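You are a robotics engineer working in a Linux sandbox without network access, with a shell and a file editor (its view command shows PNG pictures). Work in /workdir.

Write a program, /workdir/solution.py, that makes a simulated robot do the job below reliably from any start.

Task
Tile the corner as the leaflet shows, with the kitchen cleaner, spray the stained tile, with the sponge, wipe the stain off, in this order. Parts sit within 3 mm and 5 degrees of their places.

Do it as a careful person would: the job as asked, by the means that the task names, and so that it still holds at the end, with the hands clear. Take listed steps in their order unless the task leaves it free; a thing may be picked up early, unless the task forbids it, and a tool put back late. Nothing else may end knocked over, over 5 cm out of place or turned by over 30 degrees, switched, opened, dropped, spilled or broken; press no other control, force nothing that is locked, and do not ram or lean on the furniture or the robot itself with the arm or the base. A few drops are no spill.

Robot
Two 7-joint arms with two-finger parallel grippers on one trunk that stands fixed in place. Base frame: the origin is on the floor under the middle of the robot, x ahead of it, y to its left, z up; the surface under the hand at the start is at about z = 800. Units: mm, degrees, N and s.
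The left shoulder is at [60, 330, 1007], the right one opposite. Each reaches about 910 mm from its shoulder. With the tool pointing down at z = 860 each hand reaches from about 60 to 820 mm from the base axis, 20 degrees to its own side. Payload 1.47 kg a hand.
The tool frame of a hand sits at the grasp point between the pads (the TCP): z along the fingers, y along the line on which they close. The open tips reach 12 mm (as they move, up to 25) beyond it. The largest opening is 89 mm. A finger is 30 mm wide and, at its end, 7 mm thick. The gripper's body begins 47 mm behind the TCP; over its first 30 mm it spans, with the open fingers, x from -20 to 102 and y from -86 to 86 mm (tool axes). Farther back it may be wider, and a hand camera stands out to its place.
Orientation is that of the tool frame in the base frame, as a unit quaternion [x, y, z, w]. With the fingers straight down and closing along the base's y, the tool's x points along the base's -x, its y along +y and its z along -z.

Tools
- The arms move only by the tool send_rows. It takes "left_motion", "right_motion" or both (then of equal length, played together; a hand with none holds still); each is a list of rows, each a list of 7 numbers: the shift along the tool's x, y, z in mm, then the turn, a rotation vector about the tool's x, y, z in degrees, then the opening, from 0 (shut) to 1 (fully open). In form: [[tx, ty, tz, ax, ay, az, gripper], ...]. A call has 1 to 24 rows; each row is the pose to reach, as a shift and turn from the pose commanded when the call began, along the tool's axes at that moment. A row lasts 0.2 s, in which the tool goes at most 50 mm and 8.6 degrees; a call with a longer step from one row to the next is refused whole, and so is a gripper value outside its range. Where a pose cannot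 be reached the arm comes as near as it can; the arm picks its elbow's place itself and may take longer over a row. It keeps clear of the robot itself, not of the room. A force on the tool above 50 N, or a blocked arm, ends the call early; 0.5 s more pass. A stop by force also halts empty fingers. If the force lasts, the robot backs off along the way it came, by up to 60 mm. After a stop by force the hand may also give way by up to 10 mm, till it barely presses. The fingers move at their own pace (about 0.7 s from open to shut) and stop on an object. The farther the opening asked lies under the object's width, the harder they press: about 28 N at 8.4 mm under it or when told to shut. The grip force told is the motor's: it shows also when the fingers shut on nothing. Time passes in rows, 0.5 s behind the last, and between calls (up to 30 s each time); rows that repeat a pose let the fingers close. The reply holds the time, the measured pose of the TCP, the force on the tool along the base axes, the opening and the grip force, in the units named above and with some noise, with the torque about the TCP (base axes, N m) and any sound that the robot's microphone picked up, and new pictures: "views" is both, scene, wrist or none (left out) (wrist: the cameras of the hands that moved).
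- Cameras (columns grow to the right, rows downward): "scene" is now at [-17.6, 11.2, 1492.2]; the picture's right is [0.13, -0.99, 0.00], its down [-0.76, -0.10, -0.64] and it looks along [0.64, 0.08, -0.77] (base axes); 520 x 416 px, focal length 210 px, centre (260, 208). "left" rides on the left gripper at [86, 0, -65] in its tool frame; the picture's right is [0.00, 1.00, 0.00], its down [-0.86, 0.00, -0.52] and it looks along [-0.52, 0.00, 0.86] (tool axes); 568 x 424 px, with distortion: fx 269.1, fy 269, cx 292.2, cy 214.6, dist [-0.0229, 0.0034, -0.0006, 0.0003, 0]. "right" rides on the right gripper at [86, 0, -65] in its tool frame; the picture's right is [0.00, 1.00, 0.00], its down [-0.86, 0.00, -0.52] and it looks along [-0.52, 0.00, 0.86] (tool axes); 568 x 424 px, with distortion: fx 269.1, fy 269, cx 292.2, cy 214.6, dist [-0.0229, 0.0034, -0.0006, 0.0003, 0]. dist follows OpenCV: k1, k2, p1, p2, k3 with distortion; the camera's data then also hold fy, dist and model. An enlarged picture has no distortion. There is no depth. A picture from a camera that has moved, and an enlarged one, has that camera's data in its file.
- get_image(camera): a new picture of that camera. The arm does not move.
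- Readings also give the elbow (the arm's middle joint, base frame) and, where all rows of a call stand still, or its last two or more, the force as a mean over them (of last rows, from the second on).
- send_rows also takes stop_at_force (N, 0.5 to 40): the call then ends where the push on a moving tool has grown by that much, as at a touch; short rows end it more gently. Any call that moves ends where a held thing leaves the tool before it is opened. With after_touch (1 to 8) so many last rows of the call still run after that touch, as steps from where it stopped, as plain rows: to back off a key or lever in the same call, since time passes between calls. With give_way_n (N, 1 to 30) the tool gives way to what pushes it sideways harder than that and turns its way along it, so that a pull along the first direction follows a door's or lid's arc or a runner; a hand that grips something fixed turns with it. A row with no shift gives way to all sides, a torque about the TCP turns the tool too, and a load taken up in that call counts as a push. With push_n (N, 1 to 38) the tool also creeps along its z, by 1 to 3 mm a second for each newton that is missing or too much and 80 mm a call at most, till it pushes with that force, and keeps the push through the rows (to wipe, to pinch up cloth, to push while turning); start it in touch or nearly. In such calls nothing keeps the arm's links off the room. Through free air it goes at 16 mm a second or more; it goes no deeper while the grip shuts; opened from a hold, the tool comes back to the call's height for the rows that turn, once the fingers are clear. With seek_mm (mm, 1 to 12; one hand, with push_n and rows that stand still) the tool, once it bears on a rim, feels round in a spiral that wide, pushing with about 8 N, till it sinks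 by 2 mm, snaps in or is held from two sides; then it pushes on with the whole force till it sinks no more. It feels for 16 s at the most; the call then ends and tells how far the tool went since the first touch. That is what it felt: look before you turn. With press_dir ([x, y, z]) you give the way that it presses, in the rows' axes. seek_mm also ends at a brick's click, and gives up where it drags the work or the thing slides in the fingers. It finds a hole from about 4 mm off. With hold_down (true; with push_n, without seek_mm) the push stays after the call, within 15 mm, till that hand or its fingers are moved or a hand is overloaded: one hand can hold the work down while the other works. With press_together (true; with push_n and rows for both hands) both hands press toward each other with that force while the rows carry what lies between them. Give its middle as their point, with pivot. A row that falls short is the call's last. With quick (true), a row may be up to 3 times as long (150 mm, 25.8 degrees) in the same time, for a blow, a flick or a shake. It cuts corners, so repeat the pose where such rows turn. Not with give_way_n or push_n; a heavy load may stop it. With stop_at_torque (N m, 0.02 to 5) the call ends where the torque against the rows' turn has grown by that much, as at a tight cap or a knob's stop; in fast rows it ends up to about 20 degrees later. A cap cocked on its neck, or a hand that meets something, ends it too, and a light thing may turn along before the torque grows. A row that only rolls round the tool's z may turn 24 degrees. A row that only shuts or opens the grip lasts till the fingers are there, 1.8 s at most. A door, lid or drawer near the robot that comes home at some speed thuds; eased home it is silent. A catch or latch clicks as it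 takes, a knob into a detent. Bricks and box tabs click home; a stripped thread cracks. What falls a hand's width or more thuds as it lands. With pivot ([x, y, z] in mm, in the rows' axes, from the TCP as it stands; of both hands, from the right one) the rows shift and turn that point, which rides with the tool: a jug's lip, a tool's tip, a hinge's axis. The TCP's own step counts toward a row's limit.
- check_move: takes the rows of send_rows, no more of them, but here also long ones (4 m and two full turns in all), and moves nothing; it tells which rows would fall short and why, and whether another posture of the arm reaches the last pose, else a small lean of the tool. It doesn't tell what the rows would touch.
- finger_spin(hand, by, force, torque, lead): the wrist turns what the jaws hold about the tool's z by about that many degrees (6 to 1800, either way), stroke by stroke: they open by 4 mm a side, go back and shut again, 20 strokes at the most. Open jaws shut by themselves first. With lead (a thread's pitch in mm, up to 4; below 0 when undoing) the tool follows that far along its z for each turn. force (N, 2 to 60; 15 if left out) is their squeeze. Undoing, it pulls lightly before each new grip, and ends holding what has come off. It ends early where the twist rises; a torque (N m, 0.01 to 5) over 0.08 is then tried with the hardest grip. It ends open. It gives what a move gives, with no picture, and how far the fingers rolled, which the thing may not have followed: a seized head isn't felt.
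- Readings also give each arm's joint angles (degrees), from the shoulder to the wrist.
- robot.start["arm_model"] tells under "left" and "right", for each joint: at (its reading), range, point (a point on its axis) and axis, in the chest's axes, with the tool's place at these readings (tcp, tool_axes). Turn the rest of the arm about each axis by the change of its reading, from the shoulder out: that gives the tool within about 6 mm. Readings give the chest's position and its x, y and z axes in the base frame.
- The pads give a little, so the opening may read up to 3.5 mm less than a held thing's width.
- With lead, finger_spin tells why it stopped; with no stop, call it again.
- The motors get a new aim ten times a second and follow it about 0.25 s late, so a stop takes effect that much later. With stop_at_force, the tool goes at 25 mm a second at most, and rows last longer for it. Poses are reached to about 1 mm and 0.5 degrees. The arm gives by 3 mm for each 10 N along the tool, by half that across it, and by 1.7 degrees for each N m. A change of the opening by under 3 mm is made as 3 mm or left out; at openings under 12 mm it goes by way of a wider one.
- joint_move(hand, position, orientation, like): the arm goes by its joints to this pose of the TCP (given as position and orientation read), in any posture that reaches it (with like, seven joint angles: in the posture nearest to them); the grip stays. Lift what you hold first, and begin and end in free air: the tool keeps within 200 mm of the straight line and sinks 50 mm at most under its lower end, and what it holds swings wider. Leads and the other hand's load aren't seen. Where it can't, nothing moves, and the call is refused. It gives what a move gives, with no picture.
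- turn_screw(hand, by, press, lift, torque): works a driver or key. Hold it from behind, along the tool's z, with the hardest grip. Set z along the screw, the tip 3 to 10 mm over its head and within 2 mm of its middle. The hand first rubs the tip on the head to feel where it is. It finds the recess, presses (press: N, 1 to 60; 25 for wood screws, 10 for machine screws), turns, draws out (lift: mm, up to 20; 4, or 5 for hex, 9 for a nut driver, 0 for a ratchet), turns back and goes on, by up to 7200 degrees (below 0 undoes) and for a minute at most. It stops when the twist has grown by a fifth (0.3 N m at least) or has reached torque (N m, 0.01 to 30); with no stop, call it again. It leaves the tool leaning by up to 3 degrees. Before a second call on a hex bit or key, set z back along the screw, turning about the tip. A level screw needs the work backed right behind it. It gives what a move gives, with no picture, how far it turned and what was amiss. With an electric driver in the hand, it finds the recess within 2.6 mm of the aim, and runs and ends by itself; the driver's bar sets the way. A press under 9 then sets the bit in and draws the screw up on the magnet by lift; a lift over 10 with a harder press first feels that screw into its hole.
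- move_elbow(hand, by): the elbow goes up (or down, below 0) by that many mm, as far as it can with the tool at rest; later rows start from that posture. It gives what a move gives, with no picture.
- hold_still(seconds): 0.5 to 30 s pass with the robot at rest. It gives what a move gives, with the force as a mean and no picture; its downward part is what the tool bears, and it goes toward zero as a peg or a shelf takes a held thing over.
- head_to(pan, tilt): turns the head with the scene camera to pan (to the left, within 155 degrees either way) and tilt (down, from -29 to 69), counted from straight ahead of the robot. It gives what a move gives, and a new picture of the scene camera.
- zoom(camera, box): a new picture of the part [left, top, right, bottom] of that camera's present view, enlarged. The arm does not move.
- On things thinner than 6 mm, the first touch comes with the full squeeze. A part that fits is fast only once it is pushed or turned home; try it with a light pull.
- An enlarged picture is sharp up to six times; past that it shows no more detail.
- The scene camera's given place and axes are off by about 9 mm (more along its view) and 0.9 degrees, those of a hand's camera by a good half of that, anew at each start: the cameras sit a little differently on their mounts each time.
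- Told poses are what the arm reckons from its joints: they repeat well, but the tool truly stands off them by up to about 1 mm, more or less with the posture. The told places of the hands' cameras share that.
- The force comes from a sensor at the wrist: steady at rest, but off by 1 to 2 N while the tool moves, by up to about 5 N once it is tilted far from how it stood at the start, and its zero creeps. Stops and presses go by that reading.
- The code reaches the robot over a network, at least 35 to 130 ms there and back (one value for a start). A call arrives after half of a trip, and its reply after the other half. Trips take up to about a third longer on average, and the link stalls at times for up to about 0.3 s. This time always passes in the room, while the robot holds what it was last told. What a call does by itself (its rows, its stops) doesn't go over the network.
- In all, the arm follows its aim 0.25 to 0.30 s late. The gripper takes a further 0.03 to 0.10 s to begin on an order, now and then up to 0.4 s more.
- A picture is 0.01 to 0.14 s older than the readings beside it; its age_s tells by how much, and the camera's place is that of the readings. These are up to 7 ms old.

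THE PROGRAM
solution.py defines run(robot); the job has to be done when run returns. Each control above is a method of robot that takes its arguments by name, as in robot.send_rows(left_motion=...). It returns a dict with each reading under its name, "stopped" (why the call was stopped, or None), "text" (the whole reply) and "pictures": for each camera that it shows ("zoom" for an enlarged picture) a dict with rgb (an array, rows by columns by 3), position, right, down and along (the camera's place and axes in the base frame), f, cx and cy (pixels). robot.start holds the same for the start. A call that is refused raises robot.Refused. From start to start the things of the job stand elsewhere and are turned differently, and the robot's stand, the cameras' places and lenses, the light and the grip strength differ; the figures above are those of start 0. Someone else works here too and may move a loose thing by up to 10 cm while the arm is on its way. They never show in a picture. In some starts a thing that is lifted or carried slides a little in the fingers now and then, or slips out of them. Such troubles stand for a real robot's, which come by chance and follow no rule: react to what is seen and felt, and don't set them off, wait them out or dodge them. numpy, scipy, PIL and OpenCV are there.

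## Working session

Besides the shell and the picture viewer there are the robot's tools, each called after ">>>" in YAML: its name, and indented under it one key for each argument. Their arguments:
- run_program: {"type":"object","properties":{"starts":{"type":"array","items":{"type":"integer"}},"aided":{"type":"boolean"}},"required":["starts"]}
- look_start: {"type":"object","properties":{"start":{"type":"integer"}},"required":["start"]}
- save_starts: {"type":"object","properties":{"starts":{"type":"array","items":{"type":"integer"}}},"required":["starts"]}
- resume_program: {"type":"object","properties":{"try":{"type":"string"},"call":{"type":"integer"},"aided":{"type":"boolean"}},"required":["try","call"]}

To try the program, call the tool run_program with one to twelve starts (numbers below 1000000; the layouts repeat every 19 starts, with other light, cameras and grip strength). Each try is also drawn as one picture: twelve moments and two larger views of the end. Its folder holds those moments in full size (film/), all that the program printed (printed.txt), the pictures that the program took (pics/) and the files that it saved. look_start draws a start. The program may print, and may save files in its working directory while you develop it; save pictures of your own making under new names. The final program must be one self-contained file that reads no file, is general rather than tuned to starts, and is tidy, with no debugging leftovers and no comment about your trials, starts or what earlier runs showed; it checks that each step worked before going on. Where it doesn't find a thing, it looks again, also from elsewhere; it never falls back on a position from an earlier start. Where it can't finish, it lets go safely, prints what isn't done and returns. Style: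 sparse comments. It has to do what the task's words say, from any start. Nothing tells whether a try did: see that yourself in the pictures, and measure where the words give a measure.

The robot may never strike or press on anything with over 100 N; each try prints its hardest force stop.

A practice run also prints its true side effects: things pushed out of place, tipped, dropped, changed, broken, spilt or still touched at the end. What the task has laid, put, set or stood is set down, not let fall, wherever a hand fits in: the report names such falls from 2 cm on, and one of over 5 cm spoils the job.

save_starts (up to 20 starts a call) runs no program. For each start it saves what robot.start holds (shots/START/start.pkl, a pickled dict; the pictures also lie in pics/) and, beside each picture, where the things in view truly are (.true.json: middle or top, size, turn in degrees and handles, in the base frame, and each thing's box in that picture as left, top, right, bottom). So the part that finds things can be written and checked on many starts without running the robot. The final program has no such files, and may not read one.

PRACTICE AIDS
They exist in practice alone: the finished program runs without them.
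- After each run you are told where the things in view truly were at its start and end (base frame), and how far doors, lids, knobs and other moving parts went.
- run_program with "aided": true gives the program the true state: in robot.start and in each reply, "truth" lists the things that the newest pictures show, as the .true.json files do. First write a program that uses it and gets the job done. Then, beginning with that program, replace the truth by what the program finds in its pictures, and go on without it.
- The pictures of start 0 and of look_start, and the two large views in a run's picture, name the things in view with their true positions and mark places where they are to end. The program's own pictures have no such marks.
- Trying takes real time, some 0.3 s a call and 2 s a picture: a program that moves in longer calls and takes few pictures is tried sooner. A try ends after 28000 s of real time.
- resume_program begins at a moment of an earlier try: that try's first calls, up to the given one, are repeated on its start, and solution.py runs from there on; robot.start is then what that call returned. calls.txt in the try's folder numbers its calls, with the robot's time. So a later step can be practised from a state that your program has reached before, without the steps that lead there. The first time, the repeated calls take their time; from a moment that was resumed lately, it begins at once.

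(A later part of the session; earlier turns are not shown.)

```bash
cd /workdir; cat src/o_fallen.py
```

```text
RAILS, BOARD_TOP, FRONT_SLOT = -3, -24, vec(-65.3, -302, 28.5)
CORNERS = vec(*[(x, y, z) for z in (1, -1) for x, y in ((1, 1), (1, -1), (-1, -1), (-1, 1))]) * (LENGTH, HEIGHT, THICK) / 2
NEXT = [1, 2, 3, 0, 5, 6, 7, 4]
SUPPORTS = vec([(-999, -999, -99), (999, 999, BOARD_TOP)], [(-78, -347, -99), (92, -257, RAILS)], [(-BACK, SIDE, -99), (BACK, -SIDE, TILE)])
CLUTTER = vec(*[[(x, -999, -99), (999, y, z)] for x, y, z in ((-35, -405, 10), (0, -405, 60), (40, -405, 240), (160, 999, 150))])


def ground(p):
    over = ((p[..., None, :2] > SUPPORTS[:, 0, :2]) & (p[..., None, :2] < SUPPORTS[:, 1, :2])).all(-1)
    return np.where(over, SUPPORTS[:, 1, 2], -99).max(-1)


def edge_maps(view, spread):
    """For each of 12 directions, how clearly an edge runs that way near each pixel; last, how busy the picture is there."""
    dy, dx = (ndimage.gaussian_filter(view.colours * WEIGHTS, (0.6, 0.6, 0), order) for order in ((1, 0, 0), (0, 1, 0)))
    maps = []
    for c, s, _ in map(level, range(0, 180, 15)):
        across, along = (np.linalg.norm(d, axis=2) for d in (c * dy - s * dx, c * dx + s * dy))
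        clear = np.tanh(np.maximum(across - 2 * along, 0) / 0.025) * (across / (cv2.dilate(across, None) + 1e-6)) ** 2
        near = np.max([cv2.dilate(clear, None, iterations=r) * (1 - r / (spread + 1)) for r in range(spread + 1)], 0)
        maps.append(cv2.GaussianBlur(near, (0, 0), 0.5))
    busy = cv2.blur((np.linalg.norm(np.hypot(dx, dy), axis=2) > 0.09) * 3.0, (15, 15)).clip(0, 1)
    return np.where(view.free, [*maps, busy], 0.1).astype('f4')


def outline_match(views, maps, p, F, boxes):
    """How well skirting tiles with these middles and axes fit the views: clear edges round an even face."""
    def at(table, way, uv):
        u, v = np.moveaxis((uv + 0.5).astype('i4').clip(0, np.array(table.shape[:0:-1]) - 1), -1, 0)
        return table[way, v, u]

    def along_edges(corners):
        return corners[:, :, None] + np.linspace(0.1, 0.9, 5)[:, None] * (corners[:, NEXT] - corners)[:, :, None]

    corners = p[:, None] + CORNERS @ F.transpose(0, 2, 1)
    total, count, busy, facing = 1, 4, 0, 0.3
    for view, table in zip(views, maps):
        eye = np.einsum('ni,nij->nj', view.eye - p, F)[:, None]
        shown = (eye[..., 2] * CORNERS[:, 2] > 0) | (((eye - CORNERS) * (CORNERS + CORNERS[NEXT]))[..., :2].sum(2) > 0)
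        shown = shown[..., None].repeat(5, 2)
        if len(boxes):
            shown &= ~blocked(along_edges(corners).reshape(-1, 3), view.eye, boxes).reshape(shown.shape)
        uv = view.project(corners)
        run, points = uv[:, NEXT] - uv, along_edges(uv)
        way = np.round(np.arctan2(run[..., 1:], run[..., :1]) * 12 / np.pi).astype(int) % 12
        total += (at(table, way, points) * shown).reshape(-1, 2, 4, 5).sum((1, 3))
        count += shown.reshape(-1, 2, 4, 5).sum((1, 3))
        weight = unit(eye)[:, 0, 2] ** 4
        busy += weight * at(table, 12, 0.6 * points[:, :4] + 0.4 * uv.mean(1)[:, None, None]).mean((1, 2))
        facing += weight
    return (total / count).prod(1) ** 0.25 * (1 - busy / facing)


def spot_fallen(views, near, others, boxes):
    """Tries many poses of a tile about that place and improves the best; returns its match, middle and axes."""
    def match(p, F):
        free = (np.linalg.norm(p[:, None] - others, axis=2).min(1) > 22) & ~blocked(p, p + Z, vec(IN_THE_WAY[0], WALLS[1]))
        return outline_match(views, maps, p, F, boxes if keep < 50 else ()) * free

    rng, count = np.random.default_rng(0), 200000
    slope, on_end = rng.choice([0, 28, 45, 62, 90], (count, 1)), rng.random((count, 1)) < 0.3
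    F = Rotation.from_euler('ZXZ', np.c_[rng.uniform(0, 360, count), slope, 90 * on_end], degrees=True).as_matrix()
    p = near + rng.normal(size=(count, 3)) * 60
    rise = (np.where(on_end, F[..., 0] * LENGTH, F[..., 1] * HEIGHT) * (slope > 0) + F[..., 2] * THICK) / 2
    p[:, 2] = ground(p - rise) + rise[:, 2]
    for spread, keep, tries in ((8, 3000, 1), (4, 400, 8), (2, 40, 20), (1, 8, 80)):
        maps = [edge_maps(view, spread) for view in views]
        score = match(p, F)
        best = np.argsort(-score)[:keep]
        p, F, score = p[best], F[best], score[best]
        for _ in range(20):
            step = rng.normal(size=(keep * tries, 6)) * rng.random((keep * tries, 1)) * (spread + 1) * 0.6
            q, G = p.repeat(tries, 0) + step[:, :3], turned(step[:, 3:]) @ F.repeat(tries, 0)
            new = match(q, G)
            best = new.reshape(keep, tries).argmax(1) + np.arange(keep) * tries
            better = new[best] > score
            p[better], F[better], score[better] = q[best[better]], G[best[better]], new[best[better]]
    return score.max(), p[score.argmax()], F[score.argmax()]


def shows_glaze(view, p, F):
    return glazed(np.nanmedian(view.sample(p + grid(np.zeros(3), 0, (45, 40), 5) @ F.T), (0, 1)) - view.arm.neutral)


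def sight_fallen(arm, near, others, boxes):
    """The middle and axes of a skirting tile that is none of the others, with z out of its glaze; or None."""
    best, found = 0.46, None
    for offset in ((0, 0, 0), (-90, 0, 0), (0, 110, 0), (0, -110, 0)):
        p = vec(*near[:2], 20) + offset
        for distance in (330, 270, 270):
            arm.unwind()
            views = [arm.look_from(*gaze(p, tool(heading), distance, 8), height=200) for heading in (180, 90, 0, -90)]
            old, (score, p, F) = p, spot_fallen(views, p, others, boxes)
            steady = distance < 300 and np.linalg.norm(p - old) < 15
            if steady and score > best:
                view = max(views, key=lambda view: abs(unit(view.eye - p) @ F[:, 2]) - blocked(p[None], view.eye, boxes)[0])
                best, found = score, (p, F @ rot(X, 180 * (((view.eye - p) @ F[:, 2] > 0) != shows_glaze(view, p, F))))
            if steady or score < 0.4:
                break
        if best > 0.51:
            break
    return found


def twist(arm, p, R):
    return abs(wrap(heading_of(R) - arm.bearing(p) - 20))


def handy(arm, p, R):
    return twist(arm, p, R) < 165 and 10 < arm.spare(p - R[:, 2] * 60, R) < 540


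def hook_path(hinge, out, up, span, rise, depth):
    """The TCP's way to pinch a tile's edge so deep, askew by `rise`, and to raise it about the far edge till it is in line."""
    def gap(angle, depth):
        return (depth * np.sin(np.radians(rise - angle)) + THICK) / np.cos(np.radians(rise - angle))

    def point(angle, gap, depth):
        return hinge + rot(axis, angle) @ out * span + rot(axis, rise) @ (up * gap / 2 + out * (tip(gap) - depth))

    axis, opening = np.cross(out, up), gap(0, depth) + 10
    loose, start = [point(0, opening - 10, depth)], 0
    if depth < 6:
        # One finger first raises the edge till there is room to reach deeper.
        loose += [point(0, opening, depth), point(6, opening, depth), point(14, opening, 10)]
        depth, start = 10, 18
    return loose, [point(angle, gap(angle, depth), depth) for angle in np.linspace(start, rise, 6)], opening


def hooks(arm, p, F, boxes):
    """The best way to take a fallen tile by each edge that a finger gets under, as (path, tool axes, span)."""
    up, found = F[:, 2] * np.copysign(1, F[2, 2]), {}
    for (i, span), end, pitch, side in product(((1, HEIGHT), (0, LENGTH)), (1, -1), (42, 55, 72, 90), (1, -1)):
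        out = F[:, i] * end
        axis, slope = np.cross(out, up), np.degrees(np.arctan2(out[2], up[2]))
        rise = max(pitch - slope, 0)
        if abs(axis[2]) > 0.35 or rise > 60 or slope > pitch + 8:
            continue
        R = rot(axis, rise) @ np.c_[axis * side, up * side, -out]
        for depth in range(11, 1 if rise > 20 else 7, -1):
            loose, shut, opening = path = hook_path(p - (out * span + up * THICK) / 2, out, up, span, rise, depth)
            if all(hand_clear(q, R, opening if j < len(loose) else THICK, boxes) and handy(arm, q, R) for j, q in enumerate(loose + shut)):
                cost = rise / 2 + twist(arm, p, R) / 10 - 5 * depth - 20 * i
                if cost < found.get((i, end), [np.inf])[0]:
                    found[i, end] = cost, path, R, span
                break
    return [item[1:] for item in sorted(found.values(), key=lambda item: item[0])]


def hook_tile(arm, path, R):
    loose, shut, opening = path
    arm.hop(loose[0] - R[:, 2] * 70, R, opening, 200)
    arm.go(loose[0] - R[:, 2] * 20, step=20)
    if arm.feel(R[:, 2], 20, 0, force=4, step=1.5):
        arm.shift(-R[:, 2])
    short = arm.aim - loose[0]
    if np.linalg.norm(short) < 7:
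        arm.follow([(q + short, R) for q in loose], step=4)
        if arm.grip(0) > THICK - 3 and not arm.follow([(q + short, R) for q in shut], step=5, stop_at_force=12):
            if abs(arm.width - THICK) < 3.5:
                return True
    arm.grip(opening)
    arm.shift(-R[:, 2] * 70, step=15)
    return False


def rack_tile(arm, span, glaze):
    """Lowers one corner of the tile into the rack's front slot and lets it down there; `glaze` is in the tool's axes."""
    R = tool(90, 18) if span == LENGTH else rot(X, -4) @ tool(90 * np.sign(-glaze[1]))
    middle = R[:, 2] * (tip(THICK) - 10 + span / 2)
    corner = middle + sum(R[:, i] * size / 2 * -np.sign(R[2, i]) for i, size in ((2, span), (0, LENGTH + HEIGHT - span)))
    p = FRONT_SLOT + vec(0, LENGTH / 2 - 8, -HEIGHT / 2) - corner
    arm.shift(Z * 30, step=10)
    high = WALL_TOP + 40 + span
    arm.follow([(vec(*arm.aim[:2], high), arm.aim_R), (vec(*p[:2], high), R), (p + Z * 55, R)], step=20, turn=5)
    for nudge in (0, 1, -1, 2, -2, 3, -3, 4, -4):
        arm.go(p + vec(nudge, 0, 33), R, step=6)
        arm.touch(p + vec(nudge, 0, -8), force=3.5, step=1.7)
        if arm.p[2] < p[2] + 10:
            break
    arm.let_go(12)


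def shove_fallen(arm, p, F, boxes):
    """Pushes the foot of a leaning tile in, or draws a lying one over the front of its support, so that an edge comes free."""
    lying, edges = abs(F[2, 2]) > 0.82, (CORNERS[:4] + CORNERS[NEXT[:4]]) * (0.5, 0.5, 0) @ F.T
    goal = vec(-68, np.clip(p[1], -100, 120), 0) if p[1] > SIDE else vec(-103, RACK[1], 0)
    edge = edges[(edges @ (goal - p if lying else Z)).argmin()]
    way, by = unit(-edge * (1, 1, 0)), (goal - p if lying else -1.6 * edge) * (1, 1, 0)
    for lean, turn in ((5, 0), (5, 90), (5, -90), (25, 90), (25, -90)) if lying else ((-25, 90), (-25, -90), (-15, 180)):
        R = leaning(way, lean) @ tool(azimuth(way) + turn)
        q = p + edge - way * 22 + Z * (1 if lying else 6) - R[:, 2] * tip(0)
        if all(hand_clear(point, R, 0, boxes) and handy(arm, point, R) for point in (q, q + by)):
            arm.hop(q - R[:, 2] * 90, R, 0, 200)
            if arm.touch(q, step=3):
                arm.shift(Z * 1.5)
            arm.touch(arm.aim + way * 12 + by, force=8, step=2.5)
            arm.follow([(arm.aim - way * 4, R), (arm.aim - way * 4 + Z * 60, R)], step=12)
            return


def in_rack(arm, top):
    """Whether a tile stands down in the rack with its top edge about there and its glaze to the front."""
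    view = arm.look_from(top + vec(-50, 0, 64), tool(180))
    found = spot_standing(view, top, (30, 80))
    return found is not None and (abs(found[0] + Z * HEIGHT / 2 - top) < (15, 40, 5)).all() and shows_glaze(view, *found)


def rack_fallen(arm, near, slots):
    """Gets a skirting tile that has fallen about that place back into the rack; returns where its top edge is then, or None."""
    racked = [FRONT_SLOT + X * 48 * i for i in range(sum(slot.filled for slot in slots) + 1, len(slots))]
    others = vec(*racked, *[slot.edge - Z * HEIGHT / 2 for slot in slots], *[(0, i * PITCH, TILE) for i in (-1, 0, 1)])
    boxes = vec(*WALLS, *[(p - (5, 57, 53), p + (5, 57, 53)) for p in racked])
    misses, shoves = 0, 0
    for _ in range(10):
        found = sight_fallen(arm, near, others, boxes) if shoves < 3 else None
        if found is None:
            break
        near, F = found
        top = vec(*near[:2], RACK[2])
        if F[0, 2] < -0.98 and abs(F[2, 0]) < 0.1 and abs(near[1] - RACK[1]) < 40 and in_rack(arm, top):
            return top
        ways = hooks(arm, near, F, np.r_[boxes, SUPPORTS, CLUTTER])
        try:
            arm.unwind()
            if misses < min(len(ways), 2):
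                path, R, span = ways[misses]
                misses += 1
                if hook_tile(arm, path, R):
                    rack_tile(arm, span, F[:, 2] @ R)
                    if in_rack(arm, RACK):
                        return RACK
                    near, misses = RACK, 0
            else:
                misses, shoves = 0, shoves + 1
                shove_fallen(arm, near, F, np.r_[boxes + vec(-1, 1)[:, None] * 5, CLUTTER])
        except Trouble:
            near = arm.p
            arm.withdraw()
    return None


def tile_walls(arm):
    slots = [*(Slot(vec(BACK, i * PITCH, RIB), -X, Y * (i or 1)) for i in (0, 1, -1)), Slot(vec(0, SIDE, RIB), Y, -X)]
    near = RACK
    for _ in range(12):
        near, yaw, stained = sight_skirting(arm, near)
        slot = next((slot for slot in slots[not stained:] if not slot.filled), slots[0])
        upright = slot.upright(arm)
        hold = pick_skirting(arm, near, rot(Z, 180 + yaw - azimuth(slot.out)) @ upright)
        if hold is None:
            continue
        with suppress(Slipped):
            stand_skirting(arm, slot, upright, hold, slot.hemmed(slots))
            slot.filled = seat_skirting(arm, slot)
        lost = arm.p
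        if not (slot.filled or in_rack(arm, near)):
            near = rack_fallen(arm, lost, slots)
            if near is None:
                arm.hop(slot.edge + slot.out * 30 + Z * 80, upright, 0, 200)
                slot.filled = seat_skirting(arm, slot)
        if all(slot.filled for slot in slots):
            return
        if slot.filled or near is None:
            near = RACK + X * 48 * sum(slot.filled for slot in slots)
    raise Trouble('the skirting tiles could not be set')
```

>>> resume_program:
  try: "091_start301"
  call: 354
  aided: true

```text
start 301: the program ran to its end; ended at 1074 s after 130 calls; force stops 0; side effects: none; picture: runs/111_start301/film.png
truly, at the start (base frame, mm): white floor tile middle [385.0, 385.0, 824.0], turned 0.0 degrees; white floor tile middle [358.0, 255.0, 824.0], turned -90.0 degrees; white floor tile middle [358.0, -39.0, 824.0], turned -90.0 degrees; white floor tile middle [358.0, -186.0, 824.0], turned -90.0 degrees; grey floor tile middle [532.0, 365.0, 824.0], turned 0.0 degrees; grey floor tile middle [532.0, 435.0, 824.0], turned 0.0 degrees; grey floor tile middle [358.0, 108.0, 824.0], turned -90.0 degrees; skirting tile middle [579.0, -186.0, 863.0], turned -90.0 degrees; stained tile middle [435.0, -186.0, 863.0], turned -90.0 degrees; skirting tile middle [483.0, -186.0, 863.0], turned -90.0 degrees; skirting tile middle [531.0, -186.0, 863.0], turned -90.0 degrees; kitchen cleaner middle [858.0, -204.0, 935.0], turned 120.0 degrees; sponge middle [687.0, -197.0, 816.0]; corner panel middle [506.0, 110.0, 873.0], turned -90.0 degrees; tiling board middle [455.0, 90.0, 816.0], turned -90.0 degrees
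truly, at the end (base frame, mm): white floor tile middle [501.0, 262.0, 840.0], turned 180.0 degrees; white floor tile middle [500.0, 203.0, 840.0], turned 180.0 degrees; white floor tile middle [500.0, -29.0, 840.0], turned 0.0 degrees; white floor tile middle [500.0, 29.0, 840.0], turned 0.0 degrees; grey floor tile middle [539.0, 116.0, 840.0], turned -90.0 degrees; grey floor tile middle [500.0, 116.0, 840.0], turned -90.0 degrees; grey floor tile middle [461.0, 116.0, 840.0], turned -90.0 degrees; skirting tile middle [579.0, -186.0, 863.0], turned -90.0 degrees; stained tile middle [516.0, 143.0, 849.0], turned -90.0 degrees; skirting tile middle [483.0, -186.0, 863.0], turned -90.0 degrees; skirting tile middle [531.0, -186.0, 863.0], turned -90.0 degrees; kitchen cleaner middle [858.0, -204.0, 935.0], turned 120.0 degrees; sponge middle [687.0, -197.0, 816.0]; corner panel middle [506.0, 111.0, 873.0], turned -90.0 degrees; tiling board middle [455.0, 90.0, 816.0], turned -90.0 degrees; spray head middle [821.0, 72.0, 945.0], turned -97.0 degrees
truly, parts that move: left double base unit door turns from 0 (shut) to 108 (open) degrees: 0 at the start, 0 to 0 on the way, 0 at the end; top drawer slides from 0 (shut) to 475 (open) mm: 0 at the start, 0 to 0 on the way, 0 at the end; blue trigger turns from 0 (shut) to 30 (open) degrees: -0 at the start, -0 to -0 on the way, -0 at the end; second drawer slides from 0 (shut) to 475 (open) mm: 0 at the start, 0 to 0 on the way, 0 at the end
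FAILED RuntimeError('not recovered')
```

```bash
cd /workdir; cat rs.sh; SKIP='\|spot_fallen' W=200 ./rs.sh 111_start301 | head -120
```

```text
#!/bin/bash
for r in "$@"; do echo "== $r"; grep -v "spot_standing\|  stain \|probe\|release\|swing\|sight_skirting (\|pick_skirting \[\|^    touch\|stand_skirting \[${SKIP}" runs/$r/dbg.txt | sed 's/ q \?\[[^]]*\]//;s/  */ /g;s/\[ /[/g;s/ feel [A-Za-z]* [-0-9.]* touch.*//' | cut -c1-${W:-200}; done
== 111_start301
 DROP 2.01 [23.6 -7. 167.3] 90 [69.2 0. 5. ]
 in_rack False
 sight_fallen [14.5 26.9 15.7] slope 2 face -84 long 90/2 TRUE [16.5 27.1 14.3] y-90.0 t90 #10
 hooks 0
 shove_fallen [15.8 6.6 207.3] t751.6
 sight_fallen [14.6 27. 13.4] slope 4 face 162 long 91/-1 TRUE [16.5 27.1 14.3] y-90.0 t90 #34
 hooks 0
 shove_fallen [15.3 6.9 199.8] t948.0
 sight_fallen [14.4 27.4 15.6] slope 1 face -41 long 90/0 TRUE [16.5 27.1 14.3] y-90.0 t90 #50
 hooks 0
 shove_fallen [14.6 6.7 200.5] t1074.0
 rack_fallen None
Traceback (most recent call last):
 File "solution.py", line 1919, in run
 try: tile_walls(A); _print('TILED')
 ~~~~~~~~~~^^^
 File "solution.py", line 1421, in tile_walls
 near = rack_fallen(arm, lost, slots)
 File "solution.py", line 1915, in rack_fallen
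 if r is None: raise RuntimeError('not recovered')
 ^^^^^^^^^^^^^^^^^^^^^^^^^^^^^^^^^^^
RuntimeError: not recovered
```

View /workdir/runs/111_start301/film.png

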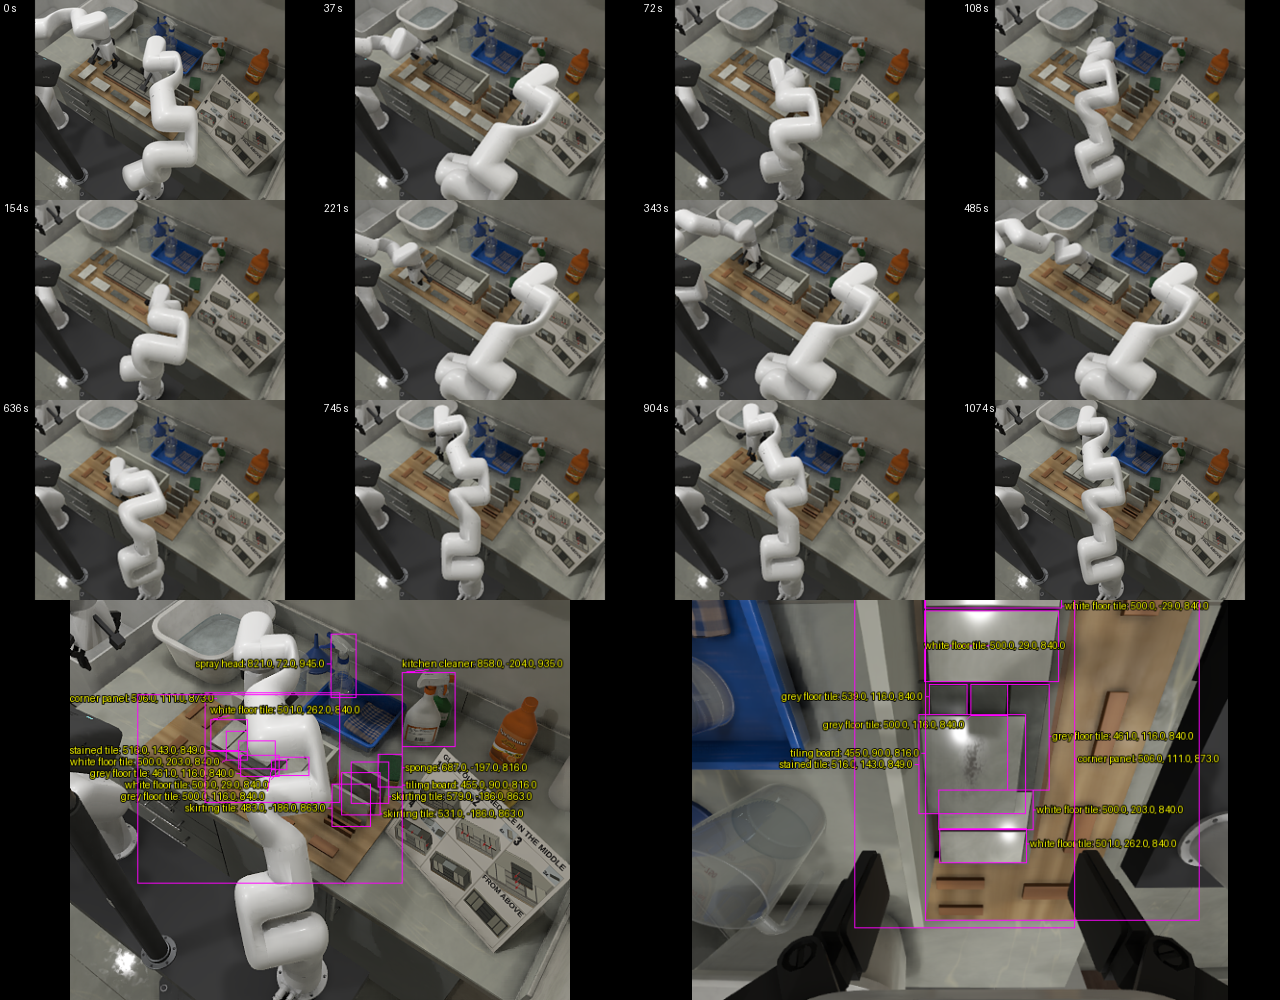

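```bash
cd /workdir; for r in $(ls -d runs/09[2-9]* runs/10* runs/11*); do echo $r $(sed -n '/^def shove_fallen/,/^def [a-z_]*(arm, [nt]/p' $r/solution.py | grep -c push_n) $(grep -c shove_fallen $r/dbg.txt); done; cat src/b_arm.py
```

```text
runs/092_start296 0 0
runs/093_start296 0 0
runs/094_start296 0 0
runs/095_start296 0 0
runs/096_start296 0 0
runs/097_start301 0 0
runs/098_start301 0 0
runs/099_start301 0 0
runs/100_start296 0 0
runs/101_start296 0 0
runs/102_start296 0 10
runs/103_start296 0 5
runs/104_start296 0 3
runs/105_start296 0 3
runs/106_start296 0 3
runs/107_start296 0 3
runs/108_start296 0 0
runs/109_start296 0 0
runs/110_start296 0 3
runs/111_start301 0 3


class Arm:
    """One arm with its camera. Poses are in its work frame: the base's at first, later the panel's."""

    def __init__(self, robot, side):
        self.robot, self.side = robot, side
        self.sign = 1 if side == 'left' else -1
        self.origin, self.axes = np.zeros(3), np.eye(3)
        self.mount, self.neutral = np.zeros(6), np.zeros(3)
        self.read(robot.start)
        self.opening, self.pressing, self.held = self.width, False, None
        self.resync()
        chest = vec(*robot.start['chest axes']).T
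        self.shoulder = chest @ robot.start['arm_model'][side]['point'][0] + robot.start['chest position']
        # The last joint tells which way round the wrist is wound.
        wound = -self.sign * (robot.start[side + '_joint angles'][6] - 20)
        self.wound = -wound + wrap(heading_of(self.R) + wound)

    def local(self, p):
        return (vec(*p) - self.origin) @ self.axes

    def rebase(self, origin, yaw):
        turn = rot(Z, yaw)
        self.aim, self.aim_R, self.wound = (self.aim - origin) @ turn, turn.T @ self.aim_R, self.wound - yaw
        self.origin, self.axes = self.origin + self.axes @ origin, self.axes @ turn
        self.read(self.reply)

    def read(self, reply):
        self.reply = reply
        self.p = self.local(reply[self.side + '_position'])
        self.R = self.axes.T @ Rotation.from_quat(reply[self.side + '_orientation']).as_matrix()
        self.width = reply[self.side + '_width']
        return reply

    def resync(self):
        self.aim, self.aim_R = self.p.copy(), self.R.copy()

    def short(self):
        return np.linalg.norm(self.p - self.aim) > 6 or np.linalg.norm(turn_of(self.R.T @ self.aim_R)) > 4

    def bearing(self, p):
        return azimuth(p - self.local(self.shoulder))

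    def spare(self, p, R):
        """How many mm of reach the arm has left at this pose."""
        hand = R[:, 2]
        flange = p - 150 * hand - self.local(self.shoulder)
        wrist = flange - 97 * hand - 76 * unit(flange - hand * (flange @ hand))
        return 649 - np.linalg.norm(wrist)

    def rows(self, way, step, turn):
        """Short steps through these poses, turning the way that keeps the wrist within its range."""
        rows, p, R = [], self.aim, self.aim_R
        h0 = self.wound + wrap(heading_of(R) - self.wound)
        for goal, G in way:
            near = h0 if np.linalg.norm(turn_of(R.T @ G)) < 30 else -50 * self.sign
            h1 = near + wrap(heading_of(G) - near)
            lean = rot(Z, -h0) @ R
            rest = turn_of(lean.T @ rot(Z, -h1) @ G)
            n = np.ceil(max(np.linalg.norm(goal - p) / step, (abs(h1 - h0) + np.linalg.norm(rest)) / turn, 1))
            for t in np.arange(1, n + 1) / n:
                h = h0 + (h1 - h0) * t
                rows.append((p + (goal - p) * t, rot(Z, h) @ lean @ turned(rest * t), h))
            p, R, h0 = goal, G, h1
        return rows

    def follow(self, way, opening=None, step=40, turn=8, loose=False, again=True, **options):
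        """Moves through these poses; True if the touch asked for ended the move."""
        if opening is not None:
            self.opening = opening
        rows = self.rows(way, step, turn)
        for i in range(0, len(rows), 24):
            part = rows[i:i + 24]
            motion = [[*(self.aim_R.T @ (p - self.aim)).tolist(), *turn_of(self.aim_R.T @ R).tolist(),
                       min(float(self.opening) / 89, 1.0)] for p, R, _ in part]
            stopped = self.read(self.robot.send_rows(**{self.side + '_motion': motion}, views='none', **options))['stopped']
            self.aim, self.aim_R, self.wound = part[-1]
            loaded, self.pressing = self.pressing or 'push_n' in options, 'push_n' in options
            if self.short() and not (stopped or loaded or loose):
                self.read(self.robot.hold_still(seconds=1))
            short = self.short() and not loose
            if stopped or short or loaded:
                self.resync()
            lost = stopped and 'left the tool' in stopped
            if self.held and (lost and self.side + ' hand' in stopped or self.width < 3):
                self.held = None
                raise Slipped(f'the {self.side} hand lost what it held')
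            if lost:
                return self.follow(way[-1:] if i else way, None, step, turn, **options)
            if stopped and 'as much as was asked' in stopped:
                return True
            if stopped:
                raise Trouble(f'the {self.side} arm was {stopped}')
            if short and not loaded:
                if not again:
                    raise FellShort(f'the {self.side} arm could not reach its goal')
                return self.follow([row[:2] for row in rows[i + len(part) - 1:]], None, step, turn, again=False, **options)
        return False

    def go(self, p, R=None, opening=None, **options):
        return self.follow([(vec(*p), self.aim_R if R is None else R)], opening, **options)

    def shift(self, by, **options):
        return self.go(self.aim + by, **options)

    def within(self, p, R):
        """This place, or the nearest one toward the shoulder that the arm reaches."""
        inward = unit((self.local(self.shoulder) - p) * (1, 1, 0))
        return next((q for q in (p + inward * d for d in range(0, 400, 10)) if self.spare(q, R) > 15), p)

    def rise(self, height):
        if self.aim[2] < height - 30:
            self.follow([(self.within(vec(*self.aim[:2], z), self.aim_R), self.aim_R)
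                         for z in sorted({min(self.aim[2] + 100, height), height})])

    def unwind(self, height=300, slack=35):
        """Brings the elbow back on top, with the hand high up, if it has wandered."""
        if abs(self.reply[self.side + '_joint angles'][2]) >= slack:
            with suppress(FellShort):
                self.rise(height)
            self.swing(self.within(vec(*self.aim[:2], max(self.aim[2], height)), self.aim_R), self.aim_R)

    def hop(self, p, R, opening=None, height=165):
        """Up, across and down to a pose; by way of another posture if a joint comes to its end."""
        over = self.within(vec(*p[:2], height), R) if p[2] < height else p
        try:
            self.rise(height)
            self.go(over, R, opening)
        except FellShort:
            self.unwind(height + 130, 0)
            self.swing(self.within(vec(*over[:2], height + 130), R), R)
            self.go(over, R, opening)
        if p[2] < height:
            self.go(p, step=30)

    def swing(self, p, R, roll=0):
        """Goes through free air by the joints, to arrive with the elbow on top and the forearm rolled about so far."""
        bearing, heading = self.bearing(p - R[:, 2] * 250), wrap(heading_of(R) + 50 * self.sign) - 50 * self.sign
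        like = [-self.sign * (bearing + azimuth(self.axes[:, 0])), -20, 0, 110, roll, 70, self.sign * (heading - bearing) - roll]
        pose = {'position': (self.origin + self.axes @ p).tolist(), 'orientation': Rotation.from_matrix(self.axes @ R).as_quat().tolist()}
        for _ in range(2):
            try:
                stopped = self.read(self.robot.joint_move(hand=self.side, like=vec(*like).tolist(), **pose))['stopped']
            except self.robot.Refused:
                self.go(p, R)
                continue
            self.resync()
            self.wound = heading
            if stopped:
                raise Trouble(f'the {self.side} arm was {stopped}')
            return

    def park(self):
        spot = self.local((300, 450 * self.sign, 1200))
        if np.linalg.norm(self.p - spot) > 20:
            self.hop(spot, tool(-90 * self.sign), 89, spot[2] - 60)
            self.unwind(spot[2], 50)

    def clear(self):
        if self.held:
            with suppress(Slipped):
                self.set_down(*self.held)
        self.park()

    def grip(self, opening):
        self.held, closing = None, opening < self.width
        self.go(self.aim, opening=opening, loose=True)
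        if closing and self.width > 3 and self.reply[self.side + '_finger_force'] > 3:
            self.held = self.aim, self.aim_R
        return self.width

    def set_down(self, p, R, room=8, height=190):
        """Carries what it holds over the walls to this pose and lets it go there."""
        self.hop(p + Z * 20, R, height=max(height, p[2] + 100))
        self.touch(p - Z * 3, force=4, step=2)
        self.let_go(room)

    def let_go(self, room=30):
        self.grip(min(self.width + room, 89))
        self.shift(-self.aim_R[:, 2] * 50, step=15)

    def withdraw(self):
        """Puts what it holds back where it took it, and draws the hand back."""
        if self.held:
            with suppress(Slipped):
                self.set_down(*self.held, height=self.held[0][2] + 180)
        self.shift(-self.aim_R[:, 2] * 30, step=15, loose=True)

    def touch(self, goal, R=None, force=3.5, step=1, **options):
        """Goes toward a pose till it touches something."""
        step = max(step, np.linalg.norm(goal - self.aim) / 23.9)
        return self.go(goal, R, step=step, stop_at_force=force, **options)

    def feel(self, way, expected, beyond=3, **options):
        """Touches something about `expected` mm along that way; a stop well short of it is tried again."""
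        start = self.aim
        for _ in range(3):
            touched = self.touch(start + way * (expected + beyond), **options)
            if not touched or (self.p - start) @ way > expected - 1.5:
                break
        return touched

    def probe(self, point, R, above=9, beyond=4, wary=False):
        """The height at which the lowest corner of the shut fingers meets something about this point, or None."""
        corner = R @ vec(*(-np.sign(R[2, :2].round(2)) * (15, 7)), tip(0))
        if self.go(point - corner + Z * above, R, 0, step=20, **({'stop_at_force': 10} if wary else {})):
            self.shift(Z * 20)
            return None
        if not self.feel(-Z, above, beyond):
            return None
        height = self.p[2] + corner[2] - 0.4
        self.shift(Z * above, step=10)
        return height

    def drag(self, p, by, R):
        """Presses down on a thing with the shut fingers at about this pose and slides it."""
        self.go(p + Z * 18, R, 0, step=25)
        if self.touch(p - Z * 8, step=2):
            way = [(self.aim, R)] * 4 + [(self.aim + by, R)] * 4
            # A tile that snaps down into its place can stop the arm by the jolt.
            with suppress(Trouble):
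                self.follow(way, step=np.linalg.norm(by) / 15.5, push_n=6, press_dir=(R.T @ -Z).tolist())
        self.shift(Z * 40, step=8)

    def look(self):
        return View(self, self.robot.get_image(camera=self.side)['pictures'][self.side])

    def look_from(self, p, R, opening=89, height=165):
        """Takes a picture from this pose, or from as near to it as the arm reaches."""
        self.hop(self.within(p, R), R, opening, height)
        return self.look()


def gaze(target, R, distance, up=0):
    """The pose from which a hand's camera has this target in the middle of its picture, or so many degrees above it."""
    return target - R @ (vec(86, 0, -65) + rot(Y, up) @ vec(-0.52, 0, 0.86) * distance), R
```

```bash
cd /workdir; cat src/a_base.py; cat src/n_skirting.py; cat src/z_run.py
```

```text
from contextlib import suppress
from dataclasses import dataclass, replace
from itertools import product

import cv2
import numpy as np
from scipy import ndimage, optimize
from scipy.spatial.transform import Rotation

X, Y, Z = np.eye(3)


class Trouble(Exception):
    pass


class Slipped(Trouble):
    pass


class FellShort(Trouble):
    pass


def vec(*a):
    return np.array(a, float)


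def unit(a):
    return a / np.linalg.norm(a, axis=-1, keepdims=True)


def wrap(a, period=360):
    return (a + period / 2) % period - period / 2


def rot(axis, deg):
    return turned(unit(vec(*axis)) * deg)


def turned(by):
    return Rotation.from_rotvec(by, degrees=True).as_matrix()


def turn_of(R):
    return Rotation.from_matrix(R).as_rotvec(degrees=True)


def azimuth(v):
    return np.degrees(np.arctan2(v[1], v[0]))


def level(heading):
    return rot(Z, heading) @ X


def leaning(toward, deg):
    return rot(np.cross(Z, toward), deg)


def tool(heading, pitch=90):
    """Tool axes with the fingers pitched down from that heading and the camera on top."""
    return rot(Z, heading) @ rot(Y, pitch) @ vec((0, 0, 1), (0, -1, 0), (1, 0, 0))


def heading_of(R):
    return azimuth(R[:, 1]) + 90


def tip(opening):
    """How far the fingertips stand beyond the TCP."""
    return np.sqrt(55 ** 2 - (opening / 2 - 9) ** 2) - 30.2
RACK, LENGTH, HEIGHT, THICK, SEATED_TOP = vec(-66, -302, 81), 113, 105, 9, 90.5
STAINED = 50


@dataclass
class Slot:
    """A slot at the foot of a wall. Its tile is fed, leaning `out`, into the end that lies toward `along`."""
    foot: np.ndarray
    out: np.ndarray
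    along: np.ndarray
    filled: bool = False

    @property
    def edge(self):
        return self.foot + self.out * THICK + Z * (SEATED_TOP - RIB)

    def upright(self, arm):
        """The steepest hand that reaches the slot."""
        hands = [tool(azimuth(self.out) - 90, pitch) for pitch in (90, 75, 60, 50)]
        return next((R for R in hands if arm.spare(self.foot + Z * 140, R) > 15), hands[-1])

    def hemmed(self, slots):
        return any(slot.filled and np.allclose(slot.foot, self.foot + self.along * PITCH) for slot in slots)


def sight_skirting(arm, near):
    """The middle of the top edge of the foremost tile in the rack, its yaw, and whether it is stained."""
    arm.unwind()
    for offset in ((0, 0, 0), (-40, 20, 20), (50, -20, 0), (0, 70, 30), (0, -70, 30)):
        p = near + offset
        for _ in range(3):
            view = arm.look_from(p + vec(-50, 0, 64), tool(180))
            found = spot_standing(view, vec(*p[:2], RACK[2]), (110, 80))
            if found is None:
                break
            middle, R = found
            old, p = p, vec(*(middle - R[:, 2] * THICK / 2)[:2], RACK[2])
            if np.linalg.norm(p - old) < 15:
                return p, azimuth(-R[:, 2]), stain(view, middle, R) > STAINED
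    raise Trouble('no skirting tile was found in the rack')


def pick_skirting(arm, top, R):
    """Takes a tile by its upper edge; returns where the middle of its lower edge is in the tool's axes, or None."""
    p = top - Z * (12 - 8 * abs(R[2, 0])) - R[:, 2] * tip(THICK)
    arm.hop(p + Z * 25, R, 25, height=p[2] + 50)
    if arm.touch(p, force=6, step=4) or abs(arm.grip(0) - THICK) > 3.5:
        arm.grip(25)
        arm.shift(Z * 40)
        return None
    return R.T @ (top - Z * HEIGHT - arm.p)


def stand_skirting(arm, slot, upright, hold, hemmed):
    """Lowers the tile's edge along the wall, dips one corner into the slot, feeds it to the slot's end and lets it slide home."""
    def pose(along, out, up, roll=0):
        M = leaning(n, 7) @ leaning(u, roll)
        corner = slot.foot + u * (LENGTH / 2 + along) + n * out + Z * up
        return corner - M @ (u * LENGTH / 2 - n * THICK / 2 + upright @ hold), M @ upright

    u, n = slot.along, slot.out
    room, roll = (0, 1.5) if hemmed else (1.5, 2.5)
    high = WALL_TOP + 18 - (upright @ hold)[2]
    arm.shift(Z * 30, step=12)
    arm.follow([(vec(*arm.aim[:2], high), arm.aim_R), (vec(*(slot.foot + n * 68 - upright @ hold)[:2], high), upright)], step=25, turn=6)
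    for nudge, press in ((0, 1.5), (1.5, 2.5), (0, 3.5), (-1.5, 3.5), (3, 3.5)):
        # A touch on the floor tiles tells how far the tile hangs out of the fingers.
        arm.go(slot.foot + n * 38 + Z * (TILE - RIB + 14) - upright @ hold, upright, step=25, turn=6)
        if not arm.feel(-Z, 14, 4):
            raise Slipped('the skirting tile is not in the hand')
        hold = upright.T @ vec(*(upright @ hold)[:2], TILE + 0.4 - arm.p[2])
        arm.follow([(arm.aim + Z * 12, upright), pose(nudge + room, 12, 14), pose(nudge + room, 4, 13)], step=10, turn=3)
        arm.resync()
        arm.follow([pose(nudge + room, -press, 12), pose(nudge - 2.5, -press, 7)], step=2)
        if not arm.touch(*pose(nudge - 2.5, -press, -2.5), force=4) or arm.p[2] < pose(0, 0, -1.2)[0][2]:
            arm.follow([pose(nudge - 2.5, -0.3, -3), pose(nudge - 2.5, -0.3, -7.5, roll), pose(nudge + 2.5, -0.3, -7.5, roll)], step=1, turn=0.7)
            arm.grip(14)
            arm.shift(Z * 40, step=10)
            return
        arm.follow([pose(nudge, 0, 18), pose(nudge, 15, 20)], step=4)
    raise Trouble('a skirting tile would not go into its slot')


def right_skirting(arm, slot):
    """Brings the shut fingers close to the tile's glaze, so that it tips back if it leans out."""
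    n = slot.out
    R = leaning(n, 25) @ slot.upright(arm)
    front = slot.edge + n * 9 - Z * 12 - R[:, 2] * tip(0)
    arm.follow([(front + n * 20 + Z * 45, R), (front + n * 20, R)], 0, step=20)
    arm.touch(front, step=2)
    arm.go(front + n * 4, step=1)
    arm.go(front + n * 15 + Z * 60, step=15)


def seat_skirting(arm, slot):
    """Feels whether the tile is down, and drags it off a divider that it rests on; False if the slot is empty."""
    R, u, edge = leaning(slot.out, 25) @ slot.upright(arm), slot.along, slot.edge + slot.out * 8
    for attempt in range(6):
        height = arm.probe(edge, R, 22, 8)
        if height is None:
            return False
        if height < SEATED_TOP + 2.5:
            right_skirting(arm, slot)
            return True
        ahead, behind = (arm.probe(edge + way * 30, R, 25, 8) or 0 for way in (u, -u))
        downhill = u * np.sign(behind - ahead + rot(Z, 120 * attempt)[1, 0])
        arm.drag(arm.aim + (u - downhill) * 30 - Z * 20, downhill * 30, R)
    raise Trouble('a skirting tile would not sink into its slot')


def find_work(right, left):
    right.park()
    find_panel(left)
    left.park()
    find_panel(right, (left.origin, azimuth(left.axes[:, 0])))


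def tile_floors(right, left):
    empty, rests = list(CELLS), []
    while empty:
        arm, other = (right, left) if empty[0].hand == 'right' else (left, right)
        other.park()
        empty.remove(tile_floor(arm, empty, rests))


def run(robot):
    right, left = Arm(robot, 'right'), Arm(robot, 'left')
    steps = [('finding the panel', lambda: find_work(right, left)), ('tiling the floor', lambda: tile_floors(right, left)),
             ('setting the skirting', lambda: tile_walls(right)), ('spraying and wiping the stain', lambda: clean_tile(right, left))]
    try:
        while steps:
            steps[0][1]()
            steps.pop(0)
    except (Trouble, robot.Refused) as trouble:
        print(f'Not done: {", ".join(name for name, _ in steps)} ({trouble}).')
    for arm in (left, right):
        try:
            arm.clear()
        except (Trouble, robot.Refused) as trouble:
            print(f'The {arm.side} hand could not be cleared ({trouble}).')
```

```bash
cd /workdir; for r in 102 103 104 105 106 107; do echo "#### $r"; sed -n '/^def shove_fallen/,/^def [a-z_]*(arm, [nt]/p' runs/${r}_start296/solution.py | md5sum; done; sed -n '/^def shove_fallen/,/^def [a-z_]*(arm, [nt]/p' runs/103_start296/solution.py; for r in 102 103 104 105; do echo "#### $r"; grep -n "shove_fallen\|sight_fallen\|drag" runs/${r}_start296/dbg.txt | sed 's/ q \?\[[^]]*\]//;s/  */ /g' | cut -c1-170; done
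```

```text
#### 102
46b7cda781337746914db815eaf86d5d  -
#### 103
46b7cda781337746914db815eaf86d5d  -
#### 104
2f85eeaa7bd068c418aba16bbb4fa0a6  -
#### 105
c7de6921c9bfed40fb33384b1b32b4e0  -
#### 106
de3d45c091dfe2b4fe11c7841d2ed96d  -
#### 107
e994d2f1ec86a7b47049b040330f9635  -
def shove_fallen(arm, p, F):
    """Pushes the foot of a leaning tile in, or drags a lying one over the rim of its support, so that an edge comes free."""
    up = F[:, 2] * np.copysign(1, F[2, 2])
    if up[2] < 0.82:
        out = unit(up * (1, 1, 0))
        R, downhill = leaning(out, 25) @ tool(azimuth(out) - 90), unit(up * up[2] - Z)
        foot = p + downhill * HEIGHT / 2 + up * THICK / 2
        q = vec(*foot[:2], ground(foot) + 7) + out * 20 - R[:, 2] * tip(0)
        arm.hop(q + Z * 30, R, 0, 200)
        arm.touch(q, step=3)
        arm.touch(arm.aim + Z - out * (downhill @ out * HEIGHT - 6), force=12, step=2.5)
        arm.shift(out * 15 + Z * 30, step=10)
    else:
        goal = vec(-50, np.clip(p[1], -100, 120), 0) if p[1] > SIDE else vec(p[0], -330, 0)
        q, R = p + Z * (THICK / 2 + tip(0)), tool(180 if p[1] > SIDE else -90)
        arm.hop(q + Z * 90, R, 0, 200)
        arm.drag(q, (goal - p) * (1, 1, 0), R)


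def in_rack(arm, top):
#### 102
10: sight_fallen [-73.4 10.9 1.4] slope 149 face 0 long -90/-0 TRUE [-72.2 12.2 4.9] y-90.0 t120 #10
19: sight_fallen None near [ -65.3 -302. 28.5] TRUE [ -65.6 -312.8 27.9] y90.0 t180
47: sight_fallen [-112.2 -432.1 -24.2] slope 171 face 94 long -99/-9 TRUE [-111.7 -433.8 -23.1] y81.0 t91 #57
50: shove_fallen [-111.5 -329.5 38.5] t1124.6
53: sight_fallen [-112.2 -432.1 -25. ] slope 170 face 84 long 81/10 TRUE [-111.7 -433.8 -23.1] y81.0 t91 #65
56: shove_fallen [-112.8 -330.2 38.3] t1209.5
60: sight_fallen [-112.4 -432.1 -23.6] slope 171 face 86 long -99/-9 TRUE [-111.7 -432.8 -23.1] y81.0 t91 #73
63: shove_fallen [-112.5 -329.9 38.8] t1297.1
66: sight_fallen [-111.9 -432.5 -23.8] slope 170 face 94 long 81/9 TRUE [-111.7 -432.8 -23.1] y81.0 t91 #81
69: shove_fallen [-112.5 -329.4 38.4] t1379.6
72: sight_fallen [-112.4 -431.8 -24. ] slope 171 face 85 long 81/9 TRUE [-111.7 -432.8 -23.1] y81.0 t91 #89
75: shove_fallen [-112.6 -330.7 37.9] t1463.5
78: sight_fallen [-112.4 -432.1 -23.2] slope 171 face 92 long -99/-9 TRUE [-111.7 -432.8 -23.1] y81.0 t91 #97
81: shove_fallen [-111.7 -329.1 38.4] t1547.8
84: sight_fallen [-112.3 -431.8 -24.4] slope 171 face 86 long 81/9 TRUE [-111.7 -432.8 -23.1] y81.0 t91 #105
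87: shove_fallen [-113.3 -330.5 37.3] t1631.6
91: sight_fallen [-112.4 -434.9 -26.6] slope 169 face 91 long -99/-11 TRUE [-111.7 -432.8 -23.1] y81.0 t91 #113
94: shove_fallen [-112.1 -330.2 38.7] t1718.1
97: sight_fallen [-111.9 -432.2 -23.8] slope 171 face 90 long -98/-9 TRUE [-111.7 -432.8 -23.1] y82.0 t91 #121
100: shove_fallen [-111.1 -330.3 38.1] t1800.5
103: sight_fallen [-112. -431.6 -23.9] slope 171 face 86 long 81/9 TRUE [-111.7 -432.8 -23.1] y82.0 t91 #129
106: shove_fallen [-112.6 -330.1 37.6] t1884.9
#### 103
10: sight_fallen [-118.4 -301.1 -3.1] slope 172 face 4 long 90/1 TRUE [-119.6 -301.8 -4.1] y-90.0 t100 #10
16: sight_fallen [-118.9 -293.9 -2.8] slope 172 face 7 long 90/1 TRUE [-120.6 -293.8 -5.1] y-90.0 t100 #18
21: sight_fallen [-122.9 -300.3 -3.4] slope 168 face -3 long -89/1 TRUE [-122.6 -300.8 -5.1] y-89.0 t100 #26
27: sight_fallen [-123.5 -298.9 -2.7] slope 167 face 2 long -89/-0 TRUE [-123.6 -298.8 -5.1] y-89.0 t100 #34
30: shove_fallen [-124.6 -331.2 63.2] t913.7
33: sight_fallen [-123.7 -298.7 -3.7] slope 169 face -2 long -89/1 TRUE [-123.6 -298.8 -5.1] y-89.0 t100 #42
39: sight_fallen [-126.4 -284.9 -3.8] slope 168 face 6 long -90/-1 TRUE [-126.6 -284.8 -6.1] y-90.0 t100 #50
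44: sight_fallen [-132.2 -294.1 -10.4] slope 178 face 4 long 90/0 TRUE [-131.6 -294.8 -12.1] y-90.0 t90 #58
71: sight_fallen [ 4.5 -302. 40.7] slope 63 face -180 long -90/-0 TRUE [ 5.4 -301.9 40.9] y-90.0 t28 #70
76: sight_fallen [ 4.8 -302.1 40.8] slope 63 face -180 long -90/0 TRUE [ 5.4 -302.9 40.9] y-90.0 t28 #78
82: sight_fallen [ 5.5 -302. 42.3] slope 62 face 180 long -90/-0 TRUE [ 5.4 -301.9 40.9] y-90.0 t28 #86
87: sight_fallen [ 5.2 -301.9 42.1] slope 63 face -180 long -90/-1 TRUE [ 5.4 -301.9 40.9] y-90.0 t28 #94
91: shove_fallen [ -47.1 -301.1 56.2] t1566.6
94: sight_fallen [ 5. -301.9 41.7] slope 62 face -180 long -90/0 TRUE [ 5.4 -301.9 40.9] y-90.0 t28 #102
100: sight_fallen [ 4.6 -301.8 40.4] slope 63 face 180 long -90/0 TRUE [ 5.4 -301.9 40.9] y-90.0 t28 #110
105: sight_fallen [ -17.9 -302.3 27.2] slope 90 face 180 long -90/-1 TRUE [ -17.6 -302.9 27.9] y-90.0 t0 #118
127: sight_fallen [ -20.6 -301.8 3.8] slope 180 face 76 long 90/0 TRUE [ -20.6 -301.9 1.9] y-90.0 t90 #130
133: sight_fallen [ -20.5 -299.9 4.1] slope 180 face -12 long 90/-0 TRUE [ -20.6 -299.9 1.9] y-90.0 t90 #138
136: shove_fallen [ -19.5 -330.5 69. ] t2009.0
139: sight_fallen [ -20.5 -300.3 3.6] slope 179 face 128 long 90/1 TRUE [ -20.6 -299.9 1.9] y-90.0 t90 #146
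142: shove_fallen [ -21.5 -330. 68.6] t2089.5
145: sight_fallen [ -20.9 -300.3 3.9] slope 179 face 40 long 90/0 TRUE [ -20.6 -300.9 1.9] y-90.0 t90 #154
151: sight_fallen [ -20.9 -292.9 4.2] slope 179 face 40 long -89/-1 TRUE [ -20.6 -292.9 1.9] y-89.0 t90 #162
154: shove_fallen [ -20.4 -330.5 70. ] t2254.1
#### 104
3: sight_fallen [ -21. -301.7 3.7] slope 179 face 88 long -90/-1 TRUE [ -20.6 -301.9 1.9] y-90.0 t90 #8
9: sight_fallen [ -20.3 -294.5 3.3] slope 179 face -75 long 90/-1 TRUE [ -20.6 -294.9 1.9] y-90.0 t90 #16
13: shove_fallen [ -77.1 -300.9 145. ] t2066.0
16: sight_fallen [ -20.5 -295.1 3.5] slope 179 face 82 long 90/1 TRUE [ -20.6 -294.9 1.9] y-90.0 t90 #24
22: sight_fallen [ -20.7 -288.3 3.8] slope 179 face 61 long -90/-1 TRUE [ -20.6 -288.9 1.9] y-90.0 t90 #32
26: shove_fallen [ -77.9 -301.9 149.2] t2233.7
29: sight_fallen [ -20.4 -288.7 3.2] slope 180 face 96 long -90/-0 TRUE [ -20.6 -288.9 1.9] y-90.0 t90 #40
33: shove_fallen [ -78.7 -301.8 148.8] t2313.5
#### 105
3: sight_fallen [ -20.9 -301.8 4.2] slope 179 face 168 long 90/0 TRUE [ -20.6 -301.9 1.9] y-90.0 t90 #8
9: sight_fallen [ -19.9 -294. 4.5] slope 178 face 4 long 90/0 TRUE [ -19.6 -294.9 1.9] y-90.0 t90 #16
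13: shove_fallen [-117.7 -300.5 145. ] t2064.6
16: sight_fallen [ -19.8 -293.9 4.2] slope 180 face -89 long 90/-0 TRUE [ -19.6 -294.9 1.9] y-90.0 t90 #24
22: sight_fallen [ -19.9 -288.8 4.2] slope 180 face 40 long -90/-0 TRUE [ -19.6 -288.9 1.9] y-90.0 t90 #32
26: shove_fallen [-120.8 -301.9 145.8] t2229.2
29: sight_fallen [ -19.9 -288.7 3.9] slope 180 face -135 long -90/0 TRUE [ -19.6 -288.9 1.9] y-90.0 t90 #40
33: shove_fallen [-121.4 -301.1 146.9] t2307.7
```

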